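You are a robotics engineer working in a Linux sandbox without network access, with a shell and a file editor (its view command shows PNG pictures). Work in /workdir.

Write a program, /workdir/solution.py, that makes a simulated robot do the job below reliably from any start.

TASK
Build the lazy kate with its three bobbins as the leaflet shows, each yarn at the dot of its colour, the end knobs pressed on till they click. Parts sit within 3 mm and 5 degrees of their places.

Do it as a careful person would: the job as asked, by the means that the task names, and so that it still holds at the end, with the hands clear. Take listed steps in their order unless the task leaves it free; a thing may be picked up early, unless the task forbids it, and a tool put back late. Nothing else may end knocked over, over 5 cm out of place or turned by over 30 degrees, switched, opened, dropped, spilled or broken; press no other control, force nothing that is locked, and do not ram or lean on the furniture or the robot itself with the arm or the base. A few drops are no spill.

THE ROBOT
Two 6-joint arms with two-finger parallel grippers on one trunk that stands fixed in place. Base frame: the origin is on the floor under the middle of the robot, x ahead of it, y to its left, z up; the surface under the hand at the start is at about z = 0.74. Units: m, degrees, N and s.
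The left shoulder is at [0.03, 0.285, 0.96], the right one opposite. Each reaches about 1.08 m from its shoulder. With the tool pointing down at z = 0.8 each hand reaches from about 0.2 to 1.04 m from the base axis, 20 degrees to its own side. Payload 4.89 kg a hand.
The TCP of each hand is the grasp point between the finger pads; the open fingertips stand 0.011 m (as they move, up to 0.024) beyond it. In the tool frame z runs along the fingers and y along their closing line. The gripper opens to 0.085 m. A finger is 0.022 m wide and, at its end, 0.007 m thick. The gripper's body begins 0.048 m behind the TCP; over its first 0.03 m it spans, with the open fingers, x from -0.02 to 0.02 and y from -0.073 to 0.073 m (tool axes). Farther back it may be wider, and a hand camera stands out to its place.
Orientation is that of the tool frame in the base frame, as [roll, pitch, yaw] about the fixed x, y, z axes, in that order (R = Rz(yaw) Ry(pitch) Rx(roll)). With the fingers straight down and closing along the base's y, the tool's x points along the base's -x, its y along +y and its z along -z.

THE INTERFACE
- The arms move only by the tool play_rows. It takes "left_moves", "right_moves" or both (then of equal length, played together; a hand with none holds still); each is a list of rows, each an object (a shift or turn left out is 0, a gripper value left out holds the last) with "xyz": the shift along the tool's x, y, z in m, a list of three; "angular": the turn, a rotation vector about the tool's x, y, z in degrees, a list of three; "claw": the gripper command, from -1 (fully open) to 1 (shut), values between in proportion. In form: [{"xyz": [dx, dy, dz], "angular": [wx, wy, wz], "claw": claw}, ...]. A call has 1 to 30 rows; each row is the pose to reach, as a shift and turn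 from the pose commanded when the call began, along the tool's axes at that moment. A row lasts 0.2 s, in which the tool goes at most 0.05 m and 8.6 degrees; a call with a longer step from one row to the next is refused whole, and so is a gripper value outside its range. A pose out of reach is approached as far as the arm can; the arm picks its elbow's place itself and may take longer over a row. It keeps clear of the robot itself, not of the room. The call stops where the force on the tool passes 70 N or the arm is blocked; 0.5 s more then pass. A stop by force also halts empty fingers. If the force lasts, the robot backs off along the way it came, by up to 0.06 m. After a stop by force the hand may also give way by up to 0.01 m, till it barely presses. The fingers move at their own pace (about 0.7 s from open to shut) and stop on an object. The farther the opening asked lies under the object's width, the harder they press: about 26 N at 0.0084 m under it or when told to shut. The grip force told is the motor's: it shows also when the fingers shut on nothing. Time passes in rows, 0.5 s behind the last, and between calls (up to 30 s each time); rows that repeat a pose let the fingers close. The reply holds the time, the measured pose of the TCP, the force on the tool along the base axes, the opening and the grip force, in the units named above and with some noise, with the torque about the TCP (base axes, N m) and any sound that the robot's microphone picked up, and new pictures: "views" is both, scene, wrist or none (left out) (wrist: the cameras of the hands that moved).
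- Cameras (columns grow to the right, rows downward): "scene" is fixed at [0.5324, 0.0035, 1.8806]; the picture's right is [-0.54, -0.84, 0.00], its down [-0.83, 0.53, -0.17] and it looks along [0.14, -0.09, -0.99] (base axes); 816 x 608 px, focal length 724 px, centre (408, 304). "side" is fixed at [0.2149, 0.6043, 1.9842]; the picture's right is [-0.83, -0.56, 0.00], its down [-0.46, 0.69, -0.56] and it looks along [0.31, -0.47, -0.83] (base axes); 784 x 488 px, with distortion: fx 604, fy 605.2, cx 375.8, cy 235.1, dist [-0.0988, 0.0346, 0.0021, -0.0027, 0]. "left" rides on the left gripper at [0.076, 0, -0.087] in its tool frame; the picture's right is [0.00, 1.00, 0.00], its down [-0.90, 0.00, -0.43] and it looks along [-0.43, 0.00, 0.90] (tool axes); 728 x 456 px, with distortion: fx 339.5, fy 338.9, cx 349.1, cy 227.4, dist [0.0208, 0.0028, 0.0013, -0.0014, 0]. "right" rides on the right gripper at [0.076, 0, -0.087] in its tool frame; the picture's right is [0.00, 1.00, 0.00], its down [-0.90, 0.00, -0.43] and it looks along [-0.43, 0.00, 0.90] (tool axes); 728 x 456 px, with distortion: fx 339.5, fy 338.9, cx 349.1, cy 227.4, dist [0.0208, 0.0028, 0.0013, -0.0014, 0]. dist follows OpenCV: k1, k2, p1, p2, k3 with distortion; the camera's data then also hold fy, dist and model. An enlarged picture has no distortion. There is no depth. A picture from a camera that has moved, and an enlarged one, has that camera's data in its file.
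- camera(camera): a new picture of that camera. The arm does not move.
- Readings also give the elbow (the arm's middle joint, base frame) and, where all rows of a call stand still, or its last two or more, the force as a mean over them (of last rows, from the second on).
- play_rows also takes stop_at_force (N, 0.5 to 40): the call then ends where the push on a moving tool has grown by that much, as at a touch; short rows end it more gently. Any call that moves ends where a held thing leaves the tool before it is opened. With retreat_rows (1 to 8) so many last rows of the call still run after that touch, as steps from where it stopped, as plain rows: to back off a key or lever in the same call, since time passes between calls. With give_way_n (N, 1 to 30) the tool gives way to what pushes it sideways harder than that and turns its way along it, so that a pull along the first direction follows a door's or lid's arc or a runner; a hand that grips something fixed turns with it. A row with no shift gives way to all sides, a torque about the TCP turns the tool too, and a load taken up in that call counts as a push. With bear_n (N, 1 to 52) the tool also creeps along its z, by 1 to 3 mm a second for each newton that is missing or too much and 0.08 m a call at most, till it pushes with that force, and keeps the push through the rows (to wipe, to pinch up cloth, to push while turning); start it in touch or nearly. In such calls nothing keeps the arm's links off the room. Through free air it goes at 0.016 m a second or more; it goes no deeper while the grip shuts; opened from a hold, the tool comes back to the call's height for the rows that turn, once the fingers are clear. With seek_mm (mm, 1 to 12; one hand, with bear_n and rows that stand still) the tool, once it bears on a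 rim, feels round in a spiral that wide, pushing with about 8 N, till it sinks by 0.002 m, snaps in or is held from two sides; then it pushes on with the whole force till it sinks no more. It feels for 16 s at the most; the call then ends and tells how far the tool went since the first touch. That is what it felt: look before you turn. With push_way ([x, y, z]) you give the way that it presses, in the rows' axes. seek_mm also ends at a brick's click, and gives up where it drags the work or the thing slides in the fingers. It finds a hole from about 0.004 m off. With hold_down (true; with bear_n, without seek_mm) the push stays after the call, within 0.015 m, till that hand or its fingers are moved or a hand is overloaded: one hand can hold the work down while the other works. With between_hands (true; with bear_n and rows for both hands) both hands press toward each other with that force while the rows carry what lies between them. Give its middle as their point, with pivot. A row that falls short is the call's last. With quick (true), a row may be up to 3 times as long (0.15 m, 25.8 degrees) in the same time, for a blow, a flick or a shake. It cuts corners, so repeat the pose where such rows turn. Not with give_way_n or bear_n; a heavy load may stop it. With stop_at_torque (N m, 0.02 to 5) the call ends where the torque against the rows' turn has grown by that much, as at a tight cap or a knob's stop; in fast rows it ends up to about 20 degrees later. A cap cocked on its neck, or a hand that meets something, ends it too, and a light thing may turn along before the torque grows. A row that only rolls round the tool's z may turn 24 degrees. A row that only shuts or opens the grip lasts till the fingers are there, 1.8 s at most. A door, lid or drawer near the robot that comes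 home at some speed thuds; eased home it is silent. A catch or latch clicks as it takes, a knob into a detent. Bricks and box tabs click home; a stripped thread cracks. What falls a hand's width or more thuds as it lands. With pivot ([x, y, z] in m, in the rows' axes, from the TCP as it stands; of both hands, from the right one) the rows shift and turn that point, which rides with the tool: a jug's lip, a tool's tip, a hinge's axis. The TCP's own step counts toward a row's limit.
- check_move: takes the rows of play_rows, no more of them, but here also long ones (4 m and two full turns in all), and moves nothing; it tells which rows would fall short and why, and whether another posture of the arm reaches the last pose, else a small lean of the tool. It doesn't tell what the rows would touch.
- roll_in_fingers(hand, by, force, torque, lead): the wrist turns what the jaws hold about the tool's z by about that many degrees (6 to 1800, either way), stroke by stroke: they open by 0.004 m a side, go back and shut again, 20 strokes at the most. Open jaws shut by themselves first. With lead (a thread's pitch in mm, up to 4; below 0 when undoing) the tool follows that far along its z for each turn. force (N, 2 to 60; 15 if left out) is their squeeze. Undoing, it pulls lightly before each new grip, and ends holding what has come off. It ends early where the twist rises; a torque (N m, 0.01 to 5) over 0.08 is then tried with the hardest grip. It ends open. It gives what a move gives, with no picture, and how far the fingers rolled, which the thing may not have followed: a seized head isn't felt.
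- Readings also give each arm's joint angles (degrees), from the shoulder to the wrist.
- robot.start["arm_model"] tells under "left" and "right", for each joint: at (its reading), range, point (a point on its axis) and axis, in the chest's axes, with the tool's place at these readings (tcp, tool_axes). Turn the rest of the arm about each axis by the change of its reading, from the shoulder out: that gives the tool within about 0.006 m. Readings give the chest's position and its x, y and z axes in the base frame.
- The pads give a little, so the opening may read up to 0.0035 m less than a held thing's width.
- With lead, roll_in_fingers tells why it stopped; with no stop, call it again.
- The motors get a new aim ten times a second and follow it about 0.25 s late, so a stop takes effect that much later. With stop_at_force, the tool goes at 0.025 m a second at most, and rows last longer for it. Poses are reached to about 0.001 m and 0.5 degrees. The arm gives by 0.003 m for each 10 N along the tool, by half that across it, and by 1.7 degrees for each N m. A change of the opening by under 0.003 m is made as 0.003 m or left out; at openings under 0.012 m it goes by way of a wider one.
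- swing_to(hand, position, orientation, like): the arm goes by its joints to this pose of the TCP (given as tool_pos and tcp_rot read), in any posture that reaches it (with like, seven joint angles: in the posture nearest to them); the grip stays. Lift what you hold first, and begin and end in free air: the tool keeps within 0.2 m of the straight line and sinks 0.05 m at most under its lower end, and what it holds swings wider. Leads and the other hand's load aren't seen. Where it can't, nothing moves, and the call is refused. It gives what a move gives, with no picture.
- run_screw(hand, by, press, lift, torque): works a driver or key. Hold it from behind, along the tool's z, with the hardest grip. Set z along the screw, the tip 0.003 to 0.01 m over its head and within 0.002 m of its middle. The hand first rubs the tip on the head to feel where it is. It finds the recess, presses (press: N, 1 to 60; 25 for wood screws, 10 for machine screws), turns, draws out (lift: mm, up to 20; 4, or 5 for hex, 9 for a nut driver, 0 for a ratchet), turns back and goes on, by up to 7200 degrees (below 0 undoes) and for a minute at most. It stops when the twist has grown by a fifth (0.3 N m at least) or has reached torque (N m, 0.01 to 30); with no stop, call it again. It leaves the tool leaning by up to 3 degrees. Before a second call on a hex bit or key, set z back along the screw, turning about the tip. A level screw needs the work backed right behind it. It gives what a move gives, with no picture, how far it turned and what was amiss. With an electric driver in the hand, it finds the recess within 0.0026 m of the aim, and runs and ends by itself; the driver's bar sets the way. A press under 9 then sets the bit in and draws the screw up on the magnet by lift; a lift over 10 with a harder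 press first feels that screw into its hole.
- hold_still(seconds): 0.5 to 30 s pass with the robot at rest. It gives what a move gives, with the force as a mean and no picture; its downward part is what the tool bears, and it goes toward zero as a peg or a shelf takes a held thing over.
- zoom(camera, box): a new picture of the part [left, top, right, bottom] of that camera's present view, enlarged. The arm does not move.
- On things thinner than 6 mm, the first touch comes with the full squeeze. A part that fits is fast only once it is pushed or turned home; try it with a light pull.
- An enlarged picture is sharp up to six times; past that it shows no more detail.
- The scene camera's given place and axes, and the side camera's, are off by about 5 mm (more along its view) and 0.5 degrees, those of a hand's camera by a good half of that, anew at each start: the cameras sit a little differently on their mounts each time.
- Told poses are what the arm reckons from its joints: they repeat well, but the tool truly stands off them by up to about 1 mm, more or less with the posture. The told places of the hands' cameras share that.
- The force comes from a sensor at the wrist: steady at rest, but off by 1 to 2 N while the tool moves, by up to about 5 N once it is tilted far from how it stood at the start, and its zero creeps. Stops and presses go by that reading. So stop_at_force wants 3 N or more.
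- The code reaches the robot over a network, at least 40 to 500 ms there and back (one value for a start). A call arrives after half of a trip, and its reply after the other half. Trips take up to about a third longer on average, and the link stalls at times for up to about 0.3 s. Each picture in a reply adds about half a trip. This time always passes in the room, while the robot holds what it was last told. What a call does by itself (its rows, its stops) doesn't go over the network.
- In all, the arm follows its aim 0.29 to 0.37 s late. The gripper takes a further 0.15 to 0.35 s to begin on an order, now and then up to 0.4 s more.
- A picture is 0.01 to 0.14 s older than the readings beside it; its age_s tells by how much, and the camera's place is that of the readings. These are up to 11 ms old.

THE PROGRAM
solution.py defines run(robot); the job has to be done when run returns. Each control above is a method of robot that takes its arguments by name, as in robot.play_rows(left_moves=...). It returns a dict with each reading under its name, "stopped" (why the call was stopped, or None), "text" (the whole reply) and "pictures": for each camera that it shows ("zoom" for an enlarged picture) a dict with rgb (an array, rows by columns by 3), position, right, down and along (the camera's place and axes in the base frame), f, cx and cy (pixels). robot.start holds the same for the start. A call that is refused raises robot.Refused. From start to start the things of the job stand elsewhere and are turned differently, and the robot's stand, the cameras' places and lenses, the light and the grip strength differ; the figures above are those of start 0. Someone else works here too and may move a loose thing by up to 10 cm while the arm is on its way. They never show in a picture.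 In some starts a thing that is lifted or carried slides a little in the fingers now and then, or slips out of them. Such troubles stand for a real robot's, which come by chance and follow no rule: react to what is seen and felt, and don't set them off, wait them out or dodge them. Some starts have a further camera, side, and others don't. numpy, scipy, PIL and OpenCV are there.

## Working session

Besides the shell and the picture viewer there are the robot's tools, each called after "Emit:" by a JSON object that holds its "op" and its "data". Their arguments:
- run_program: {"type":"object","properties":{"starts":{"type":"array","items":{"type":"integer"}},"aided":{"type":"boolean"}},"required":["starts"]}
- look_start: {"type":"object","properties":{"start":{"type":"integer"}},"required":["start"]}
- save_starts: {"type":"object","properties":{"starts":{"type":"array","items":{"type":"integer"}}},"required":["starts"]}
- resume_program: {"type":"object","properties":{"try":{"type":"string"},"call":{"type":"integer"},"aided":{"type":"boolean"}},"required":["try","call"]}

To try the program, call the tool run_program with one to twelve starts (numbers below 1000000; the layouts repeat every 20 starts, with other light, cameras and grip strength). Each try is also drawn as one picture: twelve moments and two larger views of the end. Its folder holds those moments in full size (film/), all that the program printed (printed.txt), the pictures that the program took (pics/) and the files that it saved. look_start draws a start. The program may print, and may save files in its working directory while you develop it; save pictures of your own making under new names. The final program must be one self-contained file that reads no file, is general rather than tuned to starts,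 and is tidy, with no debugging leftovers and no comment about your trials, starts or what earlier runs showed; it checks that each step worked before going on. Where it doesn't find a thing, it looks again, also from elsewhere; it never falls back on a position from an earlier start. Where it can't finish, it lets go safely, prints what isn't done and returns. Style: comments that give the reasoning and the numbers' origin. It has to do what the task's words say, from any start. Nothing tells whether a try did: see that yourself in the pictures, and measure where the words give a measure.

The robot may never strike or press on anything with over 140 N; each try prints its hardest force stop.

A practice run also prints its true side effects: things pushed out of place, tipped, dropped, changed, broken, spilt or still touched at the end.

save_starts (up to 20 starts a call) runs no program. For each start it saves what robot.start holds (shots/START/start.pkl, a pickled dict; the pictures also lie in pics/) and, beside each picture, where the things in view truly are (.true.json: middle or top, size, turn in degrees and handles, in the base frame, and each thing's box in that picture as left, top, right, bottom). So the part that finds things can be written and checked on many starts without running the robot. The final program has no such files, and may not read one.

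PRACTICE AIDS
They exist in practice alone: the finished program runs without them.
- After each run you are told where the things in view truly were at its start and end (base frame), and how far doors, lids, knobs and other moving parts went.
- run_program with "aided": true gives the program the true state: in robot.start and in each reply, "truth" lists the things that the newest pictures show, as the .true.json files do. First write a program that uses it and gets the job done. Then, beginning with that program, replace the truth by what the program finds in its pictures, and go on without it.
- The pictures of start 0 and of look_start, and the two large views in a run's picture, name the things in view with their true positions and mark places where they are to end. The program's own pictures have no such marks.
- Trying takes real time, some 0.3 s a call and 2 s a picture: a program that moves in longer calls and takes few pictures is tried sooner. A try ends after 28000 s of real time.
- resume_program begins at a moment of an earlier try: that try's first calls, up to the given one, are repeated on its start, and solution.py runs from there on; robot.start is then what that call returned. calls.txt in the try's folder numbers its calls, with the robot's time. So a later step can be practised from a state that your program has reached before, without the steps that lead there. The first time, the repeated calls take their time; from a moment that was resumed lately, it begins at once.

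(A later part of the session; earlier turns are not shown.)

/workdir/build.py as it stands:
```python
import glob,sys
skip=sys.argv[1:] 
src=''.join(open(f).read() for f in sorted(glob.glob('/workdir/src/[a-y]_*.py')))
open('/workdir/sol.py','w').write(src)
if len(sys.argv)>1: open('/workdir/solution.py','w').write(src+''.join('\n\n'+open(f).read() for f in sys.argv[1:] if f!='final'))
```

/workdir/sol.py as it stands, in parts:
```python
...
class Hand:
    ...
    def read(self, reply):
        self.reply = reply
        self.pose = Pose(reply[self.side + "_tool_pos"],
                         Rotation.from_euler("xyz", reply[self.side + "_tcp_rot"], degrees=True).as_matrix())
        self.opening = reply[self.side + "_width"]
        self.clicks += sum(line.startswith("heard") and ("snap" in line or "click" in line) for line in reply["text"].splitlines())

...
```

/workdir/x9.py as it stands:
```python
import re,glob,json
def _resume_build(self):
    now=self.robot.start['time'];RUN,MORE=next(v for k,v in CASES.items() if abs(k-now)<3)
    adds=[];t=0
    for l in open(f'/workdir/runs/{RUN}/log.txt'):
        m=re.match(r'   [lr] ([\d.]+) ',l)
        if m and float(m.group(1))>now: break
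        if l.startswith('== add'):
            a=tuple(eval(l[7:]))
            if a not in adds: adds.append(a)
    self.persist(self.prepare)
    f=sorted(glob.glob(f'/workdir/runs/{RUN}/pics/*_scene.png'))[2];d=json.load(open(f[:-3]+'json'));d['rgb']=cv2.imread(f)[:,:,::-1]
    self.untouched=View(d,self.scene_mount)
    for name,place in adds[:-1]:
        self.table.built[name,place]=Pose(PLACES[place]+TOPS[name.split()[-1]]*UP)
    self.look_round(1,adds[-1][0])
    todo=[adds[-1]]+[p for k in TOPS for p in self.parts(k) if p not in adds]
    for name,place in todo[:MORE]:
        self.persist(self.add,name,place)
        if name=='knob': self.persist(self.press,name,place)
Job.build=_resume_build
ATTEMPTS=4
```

```bash
cd /workdir && for p in "160 411.8" "161 666.8" "164 79.2" "165 576.6" "167 614.3" "162 812.2"; do set -- $p; grep -B1 -A1 " $2 s" runs/023_start$1/calls.txt | tr '\n' ';'; echo; done; grep "DROP\|== add" runs/023_start164/log.txt | head; 
python - <<'E'
s=open('/workdir/x9.py').read()
s="CASES={411.8:('023_start160',1),666.8:('023_start161',1),79.2:('023_start164',2),576.6:('023_start165',2),614.3:('023_start167',1),816.3:('023_start162',1)}\n"+s
open('/workdir/x9.py','w').write(s)
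E
grep " 816.3 s" runs/023_start162/calls.txt; python build.py src/z_log.py x9.py; for s in 1 9 19; do python t_mock.py $s & done; wait; grep -h "options\|==" /tmp/mock/log19.txt | sed -n 25,60p
```

```text
244 407.9 s play_rows;245 411.8 s play_rows;246 411.9 s camera;
377 662.5 s play_rows;378 666.8 s play_rows;379 666.9 s camera;
37 75.3 s play_rows;38 79.2 s play_rows;39 79.5 s camera;
344 572.5 s play_rows;345 576.6 s play_rows;346 576.6 s camera;347 582.2 s play_rows;
354 610.5 s play_rows;355 614.3 s play_rows;356 614.5 s camera;
469 811.0 s play_rows;470 812.2 s play_rows;471 813.3 s check_move;
== add ['rod', 0]
!! DROP rod 7 10 [0.5611 0.0437 1.0636]
== add ['rod', 0]
== add ['rod', 1]
== add ['rod', 2]
== add ['rod', 2]
== add ['rod', 2]
== add ['rod', 2]
== add ['rod', 2]
== add ['rod', 2]
472 816.3 s play_rows
The lazy kate is built.
9 528.0000000000001 0.8928989727077664 29.437571993
The lazy kate is built.
1 520.2000000000002 0.8930551711194227 30.143395257
The lazy kate is built.
19 493.8000000000002 0.8911085452355686 38.949394354
== add ['washer', 1]
    options left yaw -0 lean 0 rating 0.0 gap 20.4
    options right yaw -0 lean 0 rating 0.0 gap 20.4
    options left yaw -0 lean 0 rating 0.0 gap 20.4
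    options left yaw -0 lean 0 rating 0.0 gap 20.4
    options left yaw -0 lean 0 rating 0.0 gap 20.4
== add ['washer', 2]
    options left yaw -0 lean 15 rating 3.0 gap 16.5
    options right yaw -0 lean 15 rating 3.0 gap 16.5
    options left yaw -0 lean 15 rating 3.0 gap 16.5
    options left yaw -0 lean 15 rating 3.0 gap 16.5
    options left yaw -0 lean 15 rating 3.0 gap 16.5
== add ['whorl', 0]
    options left yaw -10 lean 15 rating 3.2 gap 9.2
    options right yaw -0 lean 0 rating 0.0 gap 10.3
    options right yaw -0 lean 0 rating 0.0 gap 10.3
    options right yaw -0 lean 0 rating 0.0 gap 10.3
    options right yaw -0 lean 0 rating 0.0 gap 10.3
== add ['whorl', 1]
    options left yaw -0 lean 0 rating 0.0 gap 56.6
    options right yaw -0 lean 0 rating 0.0 gap 56.6
    options right yaw -0 lean 0 rating 0.0 gap 56.6
    options right yaw -0 lean 0 rating 0.0 gap 56.6
    options right yaw -0 lean 0 rating 0.0 gap 56.6
== add ['whorl', 2]
    options left yaw -40 lean 30 rating 28.4 gap -4.7
    options right yaw 20 lean 0 rating 5.3 gap 2.0
    options right yaw 20 lean 0 rating 5.3 gap 2.0
    options right yaw 20 lean 0 rating 5.3 gap 2.0
    options right yaw 20 lean 0 rating 5.3 gap 2.0
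== add ['red core', 0]
    options left yaw -50 lean 30 rating 19.4 gap 9.3
    options right yaw -0 lean 0 rating 0.0 gap 19.0
    options right yaw -0 lean 0 rating 0.0 gap 19.0
    options right yaw -0 lean 0 rating 0.0 gap 19.0
    options right yaw -0 lean 0 rating 0.0 gap 19.0
```

```bash
cd /workdir && sed -i "s/'023_start164',2/'023_start164',3/; s/816.3:/812.2:/" x9.py && python - <<'E'
s=open('/workdir/x9.py').read()
s=s.replace("if m and float(m.group(1))>now: break","if m and float(m.group(1))>now+0.2: break")
open('/workdir/x9.py','w').write(s)
E
python build.py src/z_log.py x9.py
```

```text
(no output)
```

Emit:
{"op": "resume_program", "data": {"try": "023_start160", "call": 245}}

```text
start 160: the program ran to its end; ended at 504 s after 46 calls; force stops 0; side effects: none; picture: runs/024_start160/film.png
truly, at the start (base frame, m): lazy kate base middle [0.648, -0.033, 0.756], turned -127.0 degrees; steel rod middle [0.648, 0.243, 0.822], turned -98.0 degrees; brake washer middle [0.67, 0.291, 0.772], turned -98.0 degrees; grooved whorl middle [0.617, -0.29, 0.759], turned -87.0 degrees; wound core middle [0.796, -0.368, 0.787], turned -87.0 degrees; bobbin flange middle [0.693, -0.262, 0.757], turned -12.0 degrees; steel rod middle [0.703, 0.235, 0.822], turned -98.0 degrees; brake washer middle [0.74, 0.281, 0.772], turned -98.0 degrees; grooved whorl middle [0.622, -0.377, 0.759], turned -87.0 degrees; wound core middle [0.863, -0.439, 0.775], turned 108.0 degrees; bobbin flange middle [0.712, -0.358, 0.757], turned 138.0 degrees; steel rod middle [0.757, 0.227, 0.822], turned -98.0 degrees; brake washer middle [0.809, 0.271, 0.772], turned -98.0 degrees; grooved whorl middle [0.626, -0.464, 0.759], turned -87.0 degrees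; wound core middle [0.769, -0.256, 0.787], turned -138.0 degrees; bobbin flange middle [0.702, -0.475, 0.757], turned -77.0 degrees
truly, at the end (base frame, m): lazy kate base middle [0.648, -0.033, 0.756], turned -127.0 degrees; steel rod middle [0.596, -0.112, 0.827], turned -104.0 degrees; brake washer middle [0.653, -0.036, 0.777], turned -98.0 degrees; grooved whorl middle [0.711, 0.039, 0.789], turned -92.0 degrees; wound core middle [0.796, -0.368, 0.787], turned -87.0 degrees; bobbin flange middle [0.693, -0.262, 0.757], turned -12.0 degrees; steel rod middle [0.711, 0.039, 0.827], turned -97.0 degrees; brake washer middle [0.596, -0.113, 0.778], turned -108.0 degrees; grooved whorl middle [0.653, -0.037, 0.789], turned -51.0 degrees; wound core middle [0.863, -0.439, 0.775], turned 108.0 degrees; bobbin flange middle [0.712, -0.358, 0.757], turned 138.0 degrees; steel rod middle [0.653, -0.037, 0.827], turned -97.0 degrees; brake washer middle [0.711, 0.039, 0.777], turned -103.0 degrees; grooved whorl middle [0.619, -0.366, 0.759], turned 116.0 degrees; wound core middle [0.769, -0.256, 0.787], turned -138.0 degrees; bobbin flange middle [0.702, -0.475, 0.757], turned -77.0 degrees
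Not done: whorl at the blue dot, red core at the red dot, yellow core at the yellow dot, blue core at the blue dot, flange at the red dot, flange at the yellow dot, flange at the blue dot, bar at the yellow dot, knob at the red dot, knob at the yellow dot, knob at the blue dot, click at the red dot, click at the yellow dot, click at the blue dot
```

```bash
cd /workdir && sed -n '/== add/,$p' runs/024_start160/log.txt | cut -c1-220; grep look_round runs/024_start160/log.txt | tr '|' '\n' | grep whorl
```

```text
== add ['whorl', 1]
    options left yaw -30 lean 25 rating 24.5 gap 6.1
    options right yaw -42 lean 55 rating 3.3 gap 5.1
    options right yaw -42 lean 55 rating 3.3 gap 5.1
   r 471.5 fly [ 0.711  -0.0555  0.9533] e [-0.6  0.3 -0.1] [-0.  -0.1  0.1] F [-0.5, 1.7, 3.1] w 0.0683 {'opening': np.float64(0.068)} 
    look pick call 28
    fit locate 0.41 [ 0.7234 -0.0453  0.7699] d [ -1.7   3.9 -32.6] lean [ 38.4 -27.7] n4 0.1s
    fit locate 0.57 [ 0.7233 -0.0453  0.7693] d [  2.7  -5.5 -33.6] lean [ 39.2 -29.7] n264 2.4s
    locate whorl [ 0.7185 -0.0417  0.7657] axis [ 0.68 -0.52  0.51]
    options right yaw -43 lean 59 rating 6.4 gap 4.4
   r 476.5 hover_over [ 0.7285 -0.0492  0.8246] e [-0.4  0.  -0.1] [-0.1  0.1 -0. ] F [-0.9, 2.3, 3.8] w 0.0683  
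    look pick call 31
    fit locate 0.47 [ 0.7232 -0.0457  0.7702] d [ -1.9   2.6 -32.6] lean [ 39.5 -29.1] n4 0.1s
    fit locate 0.47 [ 0.7231 -0.0458  0.7699] d [  2.8  -7.1 -32.9] lean [ 39.6 -29. ] n264 1.5s
    locate whorl [ 0.7184 -0.0422  0.7666] axis [ 0.69 -0.51  0.52]
    options right yaw -28 lean 44 rating 6.7 gap 5.7
   r 481.0 hover_over [ 0.7275 -0.0496  0.8292] e [-0.   0.1  0.6] [ 0.   0.2 -0. ] F [-0.7, 1.5, 2.2] w 0.0683  
   r 483.7 pick [ 0.7275 -0.0496  0.7795] e [ 0.4  0.1 -0.4] [ 0.   0.2 -0. ] F [-0.8, 1.5, 2.3] w 0.0683 {'stop_at_force': 8} 
   r 485.9 pick [ 0.7277 -0.0496  0.7793] e [0.4 0.1 0.2] [-0.1 -0.3 -0.1] F [-0.5, 1.6, 2.5] w 0.0558 {'opening': 0} 
    pick [-2. -0. 11.] [-15.   0.]
   r 490.2 fly [ 0.6836 -0.0364  0.9567] e [-0.6 -0.2 -0.1] [ 0.3 -0.1  0.1] F [-1.1, -0.5, -0.1] w 0.0558 {'opening': None} 
    look gauge call 37
    fit fitted 0.54 [ 0.6885 -0.0363  0.9456] d [ 0.7  0.3 -0.9] lean [ 0.6 -0.7] n1 0.1s
    fit fitted 0.54 [ 0.6884 -0.0363  0.9457] d [ 0.6  0.3 -0.8] lean [ 0.7 -0.7] n1 0.0s
    gauge [-2.4  0.3 11.9] [-15.8  -0.4] yaw 180.0
    look sight_tip call 38
    fit sight_tip 0.45 [ 0.6538 -0.0358  0.9026] d [ 0.4  0.6 -0. ] lean [-0.3  0. ] n1 0.1s
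   r 492.6 poise [ 0.6482 -0.036   0.9394] e [-0.  -0.3 -0.3] [ 0.  -0.1  0.1] F [-0.7, -0.4, 0.0] w 0.0558  
   r 497.9 lower [ 0.6482 -0.0361  0.8545] e [ 0.3 -0.3  0.1] [ 0.  -0.1  0.1] F [-0.8, 0.1, -0.1] w 0.0558 {'stop_at_force': 7} 
    lower depth 72.8 of 73.0 off [-0.3  0.4]
   r 500.4 release [ 0.6483 -0.0362  0.9533] e [-0.1 -0.2  0. ] [ 0.  -0.   0.1] F [-0.7, -0.4, -0.3] w 0.0686 {'opening': np.float64(0.068)} 
    look confirm call 42
    fit confirm 0.38 [ 0.6521 -0.0358  0.7981] d [-1.7 -0.   3.6] lean [-0.7 -0.3] n1 0.1s
   r 504.3 fly [ 0.33 -0.55  1.12] e [-0.6  1.1  0.8] [0.  0.  0.1] F [0.4, 0.5, 0.2] w 0.0686 {'opening': None} 
 whorl [0.711 0.039 0.788] 1.00 
 whorl [ 0.619 -0.366  0.759] 0.46 
 whorl [ 0.719 -0.043  0.767] 0.54 
```

Emit:
{"op": "resume_program", "data": {"try": "023_start164", "call": 38}}

```text
start 164: the program ran to its end; ended at 352 s after 127 calls; force stops 0; side effects: none; picture: runs/025_start164/film.png
truly, at the start (base frame, m): lazy kate base middle [0.645, 0.035, 0.756], turned 25.0 degrees; steel rod middle [0.588, 0.259, 0.822], turned -74.0 degrees; brake washer middle [0.588, 0.312, 0.772], turned -74.0 degrees; grooved whorl middle [0.573, -0.178, 0.759], turned -90.0 degrees; wound core middle [0.747, -0.265, 0.787], turned -90.0 degrees; bobbin flange middle [0.672, -0.164, 0.757], turned 60.0 degrees; steel rod middle [0.64, 0.274, 0.822], turned -74.0 degrees; brake washer middle [0.655, 0.331, 0.772], turned -74.0 degrees; grooved whorl middle [0.573, -0.265, 0.759], turned -90.0 degrees; wound core middle [0.783, -0.389, 0.787], turned 173.0 degrees; bobbin flange middle [0.66, -0.265, 0.757], turned -90.0 degrees; steel rod middle [0.693, 0.289, 0.822], turned -74.0 degrees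; brake washer middle [0.723, 0.351, 0.772], turned -74.0 degrees; grooved whorl middle [0.584, -0.361, 0.759], turned 16.0 degrees; wound core middle [0.747, -0.178, 0.787], turned -90.0 degrees; bobbin flange middle [0.673, -0.375, 0.757], turned 12.0 degrees
truly, at the end (base frame, m): lazy kate base middle [0.645, 0.035, 0.756], turned 25.0 degrees; steel rod middle [0.729, 0.08, 0.827], turned -169.0 degrees; brake washer middle [0.588, 0.312, 0.772], turned -74.0 degrees; grooved whorl middle [0.573, -0.178, 0.759], turned -90.0 degrees; wound core middle [0.747, -0.265, 0.787], turned -90.0 degrees; bobbin flange middle [0.672, -0.164, 0.757], turned 60.0 degrees; steel rod middle [0.642, 0.041, 0.827], turned -74.0 degrees; brake washer middle [0.655, 0.331, 0.772], turned -74.0 degrees; grooved whorl middle [0.573, -0.265, 0.759], turned -90.0 degrees; wound core middle [0.783, -0.389, 0.787], turned 173.0 degrees; bobbin flange middle [0.66, -0.265, 0.757], turned -90.0 degrees; steel rod middle [0.556, 0.001, 0.827], turned -74.0 degrees; brake washer middle [0.723, 0.351, 0.772], turned -74.0 degrees; grooved whorl middle [0.584, -0.361, 0.759], turned 16.0 degrees; wound core middle [0.747, -0.178, 0.787], turned -90.0 degrees; bobbin flange middle [0.673, -0.375, 0.757], turned 12.0 degrees
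Setback: the rod is not where it was
Setback: the rod is not where it was
Setback: the rod is not where it was
Not done: washer at the red dot, washer at the yellow dot, washer at the blue dot, whorl at the red dot, whorl at the yellow dot, whorl at the blue dot, red core at the red dot, yellow core at the yellow dot, blue core at the blue dot, flange at the red dot, flange at the yellow dot, flange at the blue dot, bar at the yellow dot, knob at the red dot, knob at the yellow dot, knob at the blue dot, click at the red dot, click at the yellow dot, click at the blue dot
```

Emit:
{"op": "resume_program", "data": {"try": "023_start161", "call": 378}}

```text
start 161: the program ran to its end; ended at 766 s after 46 calls; force stops 0; side effects: none; picture: runs/026_start161/film.png
truly, at the start (base frame, m): lazy kate base middle [0.636, 0.096, 0.756], turned -157.0 degrees; steel rod middle [0.588, 0.288, 0.822], turned -74.0 degrees; brake washer middle [0.589, 0.341, 0.772], turned -74.0 degrees; grooved whorl middle [0.573, -0.178, 0.759], turned -90.0 degrees; wound core middle [0.742, -0.245, 0.787], turned 14.0 degrees; bobbin flange middle [0.656, -0.148, 0.757], turned -81.0 degrees; steel rod middle [0.641, 0.302, 0.822], turned -74.0 degrees; brake washer middle [0.656, 0.36, 0.772], turned -74.0 degrees; grooved whorl middle [0.573, -0.265, 0.759], turned -90.0 degrees; wound core middle [0.847, -0.326, 0.761], turned 94.0 degrees; bobbin flange middle [0.66, -0.265, 0.757], turned -90.0 degrees; steel rod middle [0.694, 0.317, 0.822], turned -74.0 degrees; brake washer middle [0.724, 0.378, 0.772], turned -74.0 degrees; grooved whorl middle [0.551, -0.341, 0.759], turned -19.0 degrees; wound core middle [0.747, -0.178, 0.787], turned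 -90.0 degrees; bobbin flange middle [0.66, -0.352, 0.757], turned -90.0 degrees
truly, at the end (base frame, m): lazy kate base middle [0.636, 0.096, 0.756], turned -157.0 degrees; steel rod middle [0.726, 0.128, 0.827], turned -74.0 degrees; brake washer middle [0.551, 0.053, 0.777], turned -67.0 degrees; grooved whorl middle [0.639, 0.091, 0.789], turned -90.0 degrees; wound core middle [0.727, 0.128, 0.831], turned -32.0 degrees; bobbin flange middle [0.551, 0.054, 0.871], turned -12.0 degrees; steel rod middle [0.639, 0.091, 0.827], turned -87.0 degrees; brake washer middle [0.639, 0.091, 0.777], turned -67.0 degrees; grooved whorl middle [0.726, 0.128, 0.789], turned -166.0 degrees; wound core middle [0.639, 0.09, 0.831], turned 135.0 degrees; bobbin flange middle [0.64, 0.09, 0.871], turned -90.0 degrees; steel rod middle [0.551, 0.053, 0.827], turned -38.0 degrees; brake washer middle [0.726, 0.128, 0.777], turned -82.0 degrees; grooved whorl middle [0.551, 0.053, 0.789], turned -12.0 degrees; wound core middle [0.551, 0.053, 0.831], turned -90.0 degrees; bobbin flange middle [0.726, 0.128, 0.871], turned -150.0 degrees
Not done: bar at the yellow dot, knob at the red dot, knob at the yellow dot, knob at the blue dot, click at the red dot, click at the yellow dot, click at the blue dot
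```

Emit:
{"op": "resume_program", "data": {"try": "023_start165", "call": 345}}

```text
start 165: the program ran to its end; ended at 809 s after 106 calls; force stops 0; side effects: none; picture: runs/027_start165/film.png
truly, at the start (base frame, m): lazy kate base middle [0.66, 0.03, 0.756], turned -39.0 degrees; steel rod middle [0.624, 0.254, 0.822], turned -85.0 degrees; brake washer middle [0.635, 0.307, 0.772], turned -85.0 degrees; grooved whorl middle [0.616, -0.19, 0.759], turned -88.0 degrees; wound core middle [0.803, -0.33, 0.787], turned -53.0 degrees; bobbin flange middle [0.72, -0.173, 0.757], turned -3.0 degrees; steel rod middle [0.679, 0.26, 0.822], turned -85.0 degrees; brake washer middle [0.704, 0.313, 0.772], turned -85.0 degrees; grooved whorl middle [0.62, -0.277, 0.759], turned -88.0 degrees; wound core middle [0.891, -0.323, 0.775], turned 74.0 degrees; bobbin flange middle [0.707, -0.25, 0.757], turned -83.0 degrees; steel rod middle [0.734, 0.265, 0.822], turned -85.0 degrees; brake washer middle [0.774, 0.32, 0.772], turned -85.0 degrees; grooved whorl middle [0.624, -0.383, 0.759], turned 121.0 degrees; wound core middle [0.79, -0.182, 0.787], turned -88.0 degrees; bobbin flange middle [0.71, -0.36, 0.757], turned -88.0 degrees
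truly, at the end (base frame, m): lazy kate base middle [0.66, 0.03, 0.756], turned -39.0 degrees; steel rod middle [0.737, -0.025, 0.827], turned -82.0 degrees; brake washer middle [0.737, -0.025, 0.777], turned -72.0 degrees; grooved whorl middle [0.664, 0.035, 0.789], turned -86.0 degrees; wound core middle [0.591, 0.095, 0.831], turned -53.0 degrees; bobbin flange middle [0.663, 0.036, 0.871], turned 81.0 degrees; steel rod middle [0.591, 0.095, 0.827], turned -176.0 degrees; grooved whorl middle [0.59, 0.095, 0.789], turned -91.0 degrees; wound core middle [0.664, 0.036, 0.831], turned 74.0 degrees; bobbin flange middle [0.737, -0.024, 0.871], turned -144.0 degrees; steel rod middle [0.664, 0.035, 0.827], turned -84.0 degrees; grooved whorl middle [0.737, -0.025, 0.789], turned 168.0 degrees; wound core middle [0.738, -0.024, 0.831], turned -78.0 degrees; bobbin flange middle [0.591, 0.094, 0.871], turned -88.0 degrees; top rail middle [0.684, 0.426, 0.774], turned 5.0 degrees; end knob middle [0.599, 0.363, 0.779], turned -85.0 degrees
Setback: the flange is not where it was
Setback: the flange is not where it was
Setback: the flange is not where it was
Setback: there is no room for the hand over the flange
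Not done: bar at the yellow dot, knob at the red dot, knob at the yellow dot, knob at the blue dot, click at the red dot, click at the yellow dot, click at the blue dot
```

Emit:
{"op": "resume_program", "data": {"try": "023_start167", "call": 355}}

```text
start 167: the program ran to its end; ended at 727 s after 71 calls; force stops 0; side effects: none; picture: runs/028_start167/film.png
truly, at the start (base frame, m): lazy kate base middle [0.628, -0.019, 0.756], turned 5.0 degrees; steel rod middle [0.525, 0.217, 0.822], turned -97.0 degrees; brake washer middle [0.546, 0.266, 0.772], turned -97.0 degrees; grooved whorl middle [0.578, -0.192, 0.759], turned -16.0 degrees; wound core middle [0.747, -0.315, 0.787], turned -90.0 degrees; bobbin flange middle [0.66, -0.228, 0.757], turned -90.0 degrees; steel rod middle [0.579, 0.21, 0.822], turned -97.0 degrees; brake washer middle [0.615, 0.257, 0.772], turned -97.0 degrees; grooved whorl middle [0.57, -0.281, 0.759], turned -27.0 degrees; wound core middle [0.821, -0.399, 0.775], turned 17.0 degrees; bobbin flange middle [0.672, -0.328, 0.757], turned -134.0 degrees; steel rod middle [0.634, 0.203, 0.822], turned -97.0 degrees; brake washer middle [0.685, 0.248, 0.772], turned -97.0 degrees; grooved whorl middle [0.535, -0.396, 0.759], turned -119.0 degrees; wound core middle [0.728, -0.232, 0.787], turned -5.0 degrees; bobbin flange middle [0.664, -0.434, 0.757], turned 47.0 degrees
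truly, at the end (base frame, m): lazy kate base middle [0.628, -0.019, 0.756], turned 5.0 degrees; steel rod middle [0.628, -0.013, 0.827], turned -97.0 degrees; brake washer middle [0.722, -0.005, 0.777], turned 117.0 degrees; grooved whorl middle [0.628, -0.012, 0.789], turned -15.0 degrees; wound core middle [0.534, -0.021, 0.831], turned -91.0 degrees; bobbin flange middle [0.533, -0.021, 0.871], turned -90.0 degrees; steel rod middle [0.533, -0.021, 0.827], turned -98.0 degrees; brake washer middle [0.628, -0.012, 0.777], turned -111.0 degrees; grooved whorl middle [0.533, -0.021, 0.789], turned -20.0 degrees; wound core middle [0.628, -0.013, 0.831], turned 17.0 degrees; bobbin flange middle [0.629, -0.012, 0.871], turned -144.0 degrees; steel rod middle [0.723, -0.005, 0.827], turned -97.0 degrees; brake washer middle [0.533, -0.021, 0.777], turned -101.0 degrees; grooved whorl middle [0.723, -0.005, 0.789], turned -118.0 degrees; wound core middle [0.723, -0.004, 0.831], turned -5.0 degrees; bobbin flange middle [0.723, -0.004, 0.871], turned 35.0 degrees
Not done: knob at the red dot, knob at the yellow dot, knob at the blue dot, click at the red dot, click at the yellow dot, click at the blue dot
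```

Emit:
{"op": "resume_program", "data": {"try": "023_start162", "call": 470}}

```text
start 162: the program ran to its end; ended at 987 s after 88 calls; force stops 0; side effects: none; picture: runs/029_start162/film.png
truly, at the start (base frame, m): lazy kate base middle [0.662, -0.046, 0.756], turned 170.0 degrees; steel rod middle [0.62, 0.207, 0.822], turned -92.0 degrees; brake washer middle [0.636, 0.258, 0.772], turned -92.0 degrees; grooved whorl middle [0.619, -0.282, 0.759], turned -87.0 degrees; wound core middle [0.791, -0.336, 0.787], turned 74.0 degrees; bobbin flange middle [0.723, -0.248, 0.757], turned -75.0 degrees; steel rod middle [0.675, 0.206, 0.822], turned -92.0 degrees; brake washer middle [0.706, 0.256, 0.772], turned -92.0 degrees; grooved whorl middle [0.623, -0.369, 0.759], turned -87.0 degrees; wound core middle [0.827, -0.473, 0.787], turned -133.0 degrees; bobbin flange middle [0.71, -0.365, 0.757], turned -87.0 degrees; steel rod middle [0.729, 0.204, 0.822], turned -92.0 degrees; brake washer middle [0.776, 0.254, 0.772], turned -92.0 degrees; grooved whorl middle [0.594, -0.461, 0.759], turned 125.0 degrees; wound core middle [0.792, -0.274, 0.787], turned -87.0 degrees; bobbin flange middle [0.719, -0.475, 0.757], turned 153.0 degrees
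truly, at the end (base frame, m): lazy kate base middle [0.662, -0.046, 0.756], turned 170.0 degrees; steel rod middle [0.661, -0.052, 0.827], turned 168.0 degrees; brake washer middle [0.661, -0.052, 0.777], turned -88.0 degrees; grooved whorl middle [0.568, -0.035, 0.789], turned -86.0 degrees; wound core middle [0.755, -0.069, 0.831], turned 113.0 degrees; bobbin flange middle [0.661, -0.052, 0.871], turned -75.0 degrees; steel rod middle [0.567, -0.035, 0.827], turned -97.0 degrees; brake washer middle [0.568, -0.035, 0.777], turned -91.0 degrees; grooved whorl middle [0.661, -0.052, 0.789], turned -73.0 degrees; wound core middle [0.661, -0.052, 0.831], turned -133.0 degrees; bobbin flange middle [0.755, -0.068, 0.871], turned -87.0 degrees; steel rod middle [0.755, -0.069, 0.827], turned -92.0 degrees; brake washer middle [0.754, -0.068, 0.777], turned -40.0 degrees; grooved whorl middle [0.755, -0.069, 0.789], turned 134.0 degrees; wound core middle [0.567, -0.035, 0.831], turned -87.0 degrees; bobbin flange middle [0.567, -0.035, 0.871], turned 158.0 degrees
Setback: the base is not where it was
Setback: the base is not where it was
Setback: the base is not where it was
Setback: the base is not where it was
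Giving up: 4 attempts failed
Not done: the whole build
```

```bash
cd /workdir && cat sl.sh; f(){ sed -n '/== add/,$p' runs/$1/log.txt | grep -v "hand_charts\| fly \|fit fitted\|look_round" | cut -c1-200; }; echo ---164; f 025_start164 | sed -n '20,140p'
```

```text
#!/bin/bash
# short log
sed -n '/prepare (/,$p' runs/$1/log.txt | grep "==\|!!\|locate\b\|locate_lying_rod rod\|streak\|lower depth\|pick \[\|Trace\|Error" | grep -v "fit locate" | cut -c1-150
---164
    look sight_base call 37
    fit sight_base 0.50 [0.6413 0.04   0.7721] d [-0.3 -0.1  0. ] lean [0. 0.] n3 0.1s
   l 161.0 poise [0.5547 0.0009 0.9086] e [ 0.3  0.2 -0.3] [-0.2  0.2 -0.1] F [-0.1, 0.0, -1.0] w 0.008  
   l 165.5 lower [0.5548 0.001  0.8588] e [ 0.9  0.  15.4] [-0.1  0.  -0.1] F [-0.1, 0.1, 1.0] w 0.008 {'stop_at_force': 7} ["stopped in row 18 (left hand): the force on the tool changed by as much as
    lower depth 22.4 of 38.0 off [-0.7  0.3]
   l 168.2 release [0.5557 0.001  0.9538] e [-1.1 -0.3  0.3] [0. 0. 0.] F [-0.2, 0.2, 0.0] w 0.0196 {'opening': np.float64(0.02)} 
    look confirm call 41
    fit confirm 0.41 [0.5548 0.0005 0.9026] d [-0.1 -0.1 -0.5] lean [-0.1 -0. ] n1 0.1s
== add ['rod', 1]
    options left yaw -0 lean 0 rating 0.0 gap 30.9
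    options right yaw -0 lean 15 rating 3.0 gap 15.9
    options left yaw -0 lean 0 rating 0.0 gap 30.9
    look pick call 44
    fit locate 0.50 [0.6397 0.2736 0.8981] d [ 0.6  1.9 -0.1] lean [0.3 0. ] n2 0.1s
    locate rod [0.6397 0.2736 0.8221] axis [0. 0. 1.]
    options left yaw -0 lean 0 rating 0.0 gap 31.5
   l 175.9 hover_over [0.6397 0.2736 0.9339] e [-0.5  0.2  0.4] [ 0.2 -0.  -0.1] F [-0.3, 0.5, -0.2] w 0.0196  
    look pick call 47
    fit locate 0.46 [0.6395 0.2736 0.8978] d [-0.2 -0.  -0.3] lean [0.2 0. ] n2 0.1s
    locate rod [0.6395 0.2736 0.8218] axis [0. 0. 1.]
    options left yaw -0 lean 0 rating 0.0 gap 31.3
   l 180.8 pick [0.6395 0.2736 0.8698] e [ 0.  -0.2 -0.1] [ 0.2 -0.  -0.2] F [0.1, 0.3, 0.1] w 0.0196 {'stop_at_force': 8} 
   l 182.6 pick [0.6395 0.2735 0.8697] e [ 0.  -0.1 -0.1] [0.1 0.  0.5] F [-0.5, -0.3, 0.0] w 0.008 {'opening': 0} 
    pick [  0.    0.  -28.2] [-0.  0.]
    look gauge_rod call 52
    fit gauge_rod 0.48 [0.6411 0.0397 0.9794] d [-0.1 -0.2 -0.8] lean [0.1 0.2] n1 0.0s
    gauge_rod [  0.1  -0.2 -27.4]
    look sight_base call 53
    fit sight_base 0.61 [0.6417 0.0401 0.7721] d [0.3 0.1 0. ] lean [0. 0.] n3 0.1s
   l 189.7 poise [0.6417 0.0403 0.9087] e [ 0.7 -0.1 -0.1] [-0.2  0.1 -0.1] F [-0.5, 0.2, 0.0] w 0.008  
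   l 191.0 line_up [0.6415 0.0404 0.9067] e [-0.5  0.3  0. ] [-0.3  0.1 -0.1] F [-0.4, 0.3, -0.6] w 0.008  
   l 192.3 line_up [0.6418 0.0403 0.9047] e [-0.4  0.3 -0.3] [ 0.  -0.4  0.4] F [-0.3, 0.4, -0.6] w 0.008  
   l 193.6 line_up [0.6419 0.0402 0.9026] e [ 0.1 -0.2  0.5] [ 0.3  0.2 -0. ] F [0.1, 0.6, -0.5] w 0.008  
   l 198.0 lower [0.6419 0.0401 0.8584] e [ 0.4 -0.2 16.3] [ 0.2  0.1 -0. ] F [0.5, 0.3, 0.6] w 0.008 {'stop_at_force': 7} ["stopped in row 18 (left hand): the force on the tool changed by as much as 
    lower depth 22.0 of 38.0 off [ 0.1 -0.2]
   l 200.7 release [0.6423 0.0399 0.9538] e [-0.4  0.3  0.1] [-0.  -0.1 -0. ] F [-0.3, 0.0, -0.2] w 0.0196 {'opening': np.float64(0.02)} 
    look confirm call 60
    fit confirm 0.47 [0.643  0.0401 0.8997] d [ 1.3 -0.1 -3.4] lean [0.3 0.1] n1 0.1s
== add ['rod', 2]
    options left yaw -84 lean 0 rating 10.0 gap 9.8
    options right yaw -84 lean 0 rating 10.0 gap 9.8
    options right yaw -84 lean 0 rating 10.0 gap 9.8
   r 212.1 locate_lying_rod [0.6293 0.0786 0.9536] e [ 0.  -0.1  0.1] [-0.1  0.1  0.1] F [-0.3, 0.0, 0.2] w 0.0196  
    look locate_lying_rod call 65
    streak [[0.5723, -0.0631, 0.7761], [0.5589, 0.0903, 0.7761]] [0.2  0.85]
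   r 214.6 locate_lying_rod [0.49   0.064  0.9536] e [-0.2  0.7 -0.3] [ 0.1 -0.2  0.1] F [0.0, -0.1, 0.5] w 0.02  
    look locate_lying_rod call 67
    streak [[0.5721, -0.0491, 0.7761], [0.56, 0.0894, 0.7761]] [0.23 0.19]
!! locate_lying_rod the rod is not where it was
!! pick the rod is not where it was
!! add the rod is not where it was
== add ['rod', 2]
    options left yaw -0 lean 0 rating 0.0 gap 30.9
    options right yaw 20 lean 15 rating 3.3 gap 18.6
    options left yaw -0 lean 0 rating 0.0 gap 30.9
    look pick call 72
    fit locate 0.04 [0.6802 0.2886 0.8981] d [-11.7   1.8   0. ] lean [-0.   0.1] n2 0.1s
    fit locate 0.07 [0.7027 0.2787 0.8985] d [14.2 -8.   0.3] lean [2.7 6.2] n36 1.3s
!! locate the rod is not where it was
!! pick the rod is not where it was
!! add the rod is not where it was
    look sight_base call 76
    fit sight_base 0.55 [0.6418 0.0402 0.7721] d [ 0.1  0.1 -0. ] lean [0. 0.] n3 0.1s
== add ['rod', 2]
    options left yaw -0 lean 0 rating 0.0 gap 30.9
    options right yaw -0 lean 0 rating 0.0 gap 30.9
    options left yaw -0 lean 0 rating 0.0 gap 30.9
    look pick call 79
    fit locate 0.16 [0.5938 0.2671 0.8982] d [ 7.7 10.4  0.1] lean [ 0. -0.] n2 0.1s
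    fit locate 0.19 [0.6028 0.2689 0.8982] d [20.  12.2  0. ] lean [1.8 1. ] n36 1.2s
!! locate the rod is not where it was
!! pick the rod is not where it was
!! add the rod is not where it was
== add ['rod', 2]
    options left yaw -84 lean 0 rating 11.7 gap 5.3
    options right yaw -84 lean 0 rating 11.7 gap 5.3
    options right yaw -84 lean 0 rating 11.7 gap 5.3
   r 298.2 locate_lying_rod [0.6305 0.0744 0.9542] e [ 0.4 -0.3  0.2] [-0.   0.2  0.1] F [0.0, 0.3, 0.0] w 0.0196  
    look locate_lying_rod call 102
    streak [[0.572, -0.0633, 0.7761], [0.5585, 0.0901, 0.7761]] [0.08 0.72]
   r 300.8 locate_lying_rod [0.4913 0.0598 0.9542] e [0.2 0.2 0.5] [ 0.  -0.   0.1] F [0.0, 0.6, 0.4] w 0.02  
    look locate_lying_rod call 104
    streak [[0.5744, -0.0551, 0.7761], [0.5593, 0.0891, 0.7761]] [0.23 0.19]
    locate_lying_rod rod [0.566  0.018  0.7775] axis [ 0.1  -0.99  0.04]
    options right yaw -84 lean 0 rating 8.0 gap 10.9
   r 304.0 hover_over [0.5606 0.0726 0.8192] e [-0.3  0.8  0.3] [-0.   0.1 -0.1] F [0.0, 0.5, 0.2] w 0.0196  
   r 305.9 pick [0.5606 0.0726 0.7968] e [ 0.1  0.3 -0.2] [-0.   0.1 -0.1] F [-0.3, 0.2, 0.8] w 0.0196 {'stop_at_force': 8} 
   r 307.7 pick [0.5606 0.0727 0.7967] e [ 0.1  0.3 -0. ] [-0.   0.1 -0. ] F [-0.4, 0.1, 0.9] w 0.0076 {'opening': 0} 
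    pick [-131.2   -0.    16.3] [-57.3   0. ]
== hand_over [2]
   l 321.0 hand_over [0.6    0.0726 1.1227] e [0.3 0.8 0.1] [-0.  -0.1  0. ] F [-1.1, -1.6, -1.2] w 0.0196  
   l 324.5 hand_over [0.6    0.0302 1.0803] e [ 0.2 -0.5  0.5] [-0.  -0.1  0. ] F [-1.4, -2.0, -0.7] w 0.0196 {'stop_at_force': 6} 
   l 326.4 hand_over [0.6001 0.03   1.0805] e [ 0.2  0.  -0.4] [-0.  -0.1  0. ] F [-1.3, -1.4, -1.1] w 0.0076 {'opening': 0} 
   r 329.1 hand_over [ 0.6    -0.0986  1.0671] e [-0.6 -0.3 -0.4] [ 0.1 -0.  -0. ] F [0.9, -1.7, 0.0] w 0.0196 {'opening': np.float64(0.02)} 
    look gauge_rod call 118
    fit gauge_rod 0.51 [0.7281 0.0801 0.9762] d [-0.   0.1 -2.3] lean [0.2 0.1] n1 0.0s
    gauge_rod [ -1.3   0.1 -25.6]
    look sight_base call 119
    fit sight_base 0.69 [0.6416 0.0405 0.7721] d [-0.2  0.3  0. ] lean [-0. -0.] n3 0.1s
   l 339.9 poise [0.7267 0.0798 0.9105] e [ 0.2  0.1 -0.2] [-0.1  0.2  0. ] F [0.3, 0.2, -0.5] w 0.0076  
   l 344.8 lower [0.7268 0.0798 0.8606] e [ 0.   0.4 12.1] [-0.1  0.1  0. ] F [0.3, 0.7, 0.8] w 0.0076 {'stop_at_force': 7} ["stopped in row 20 (left hand): the force on the tool changed by as much as
    lower depth 25.8 of 38.0 off [ 0.3 -0.2]
   l 347.5 release [0.7268 0.0802 0.9538] e [-0.7 -0.5  0.4] [0. 0. 0.] F [-0.3, 0.2, -0.6] w 0.0196 {'opening': np.float64(0.02)} 
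    look confirm call 123
    fit confirm 0.37 [0.7279 0.0797 0.9019] d [-0.1 -0.1 -1.3] lean [-0.  0.] n1 0.1s
```

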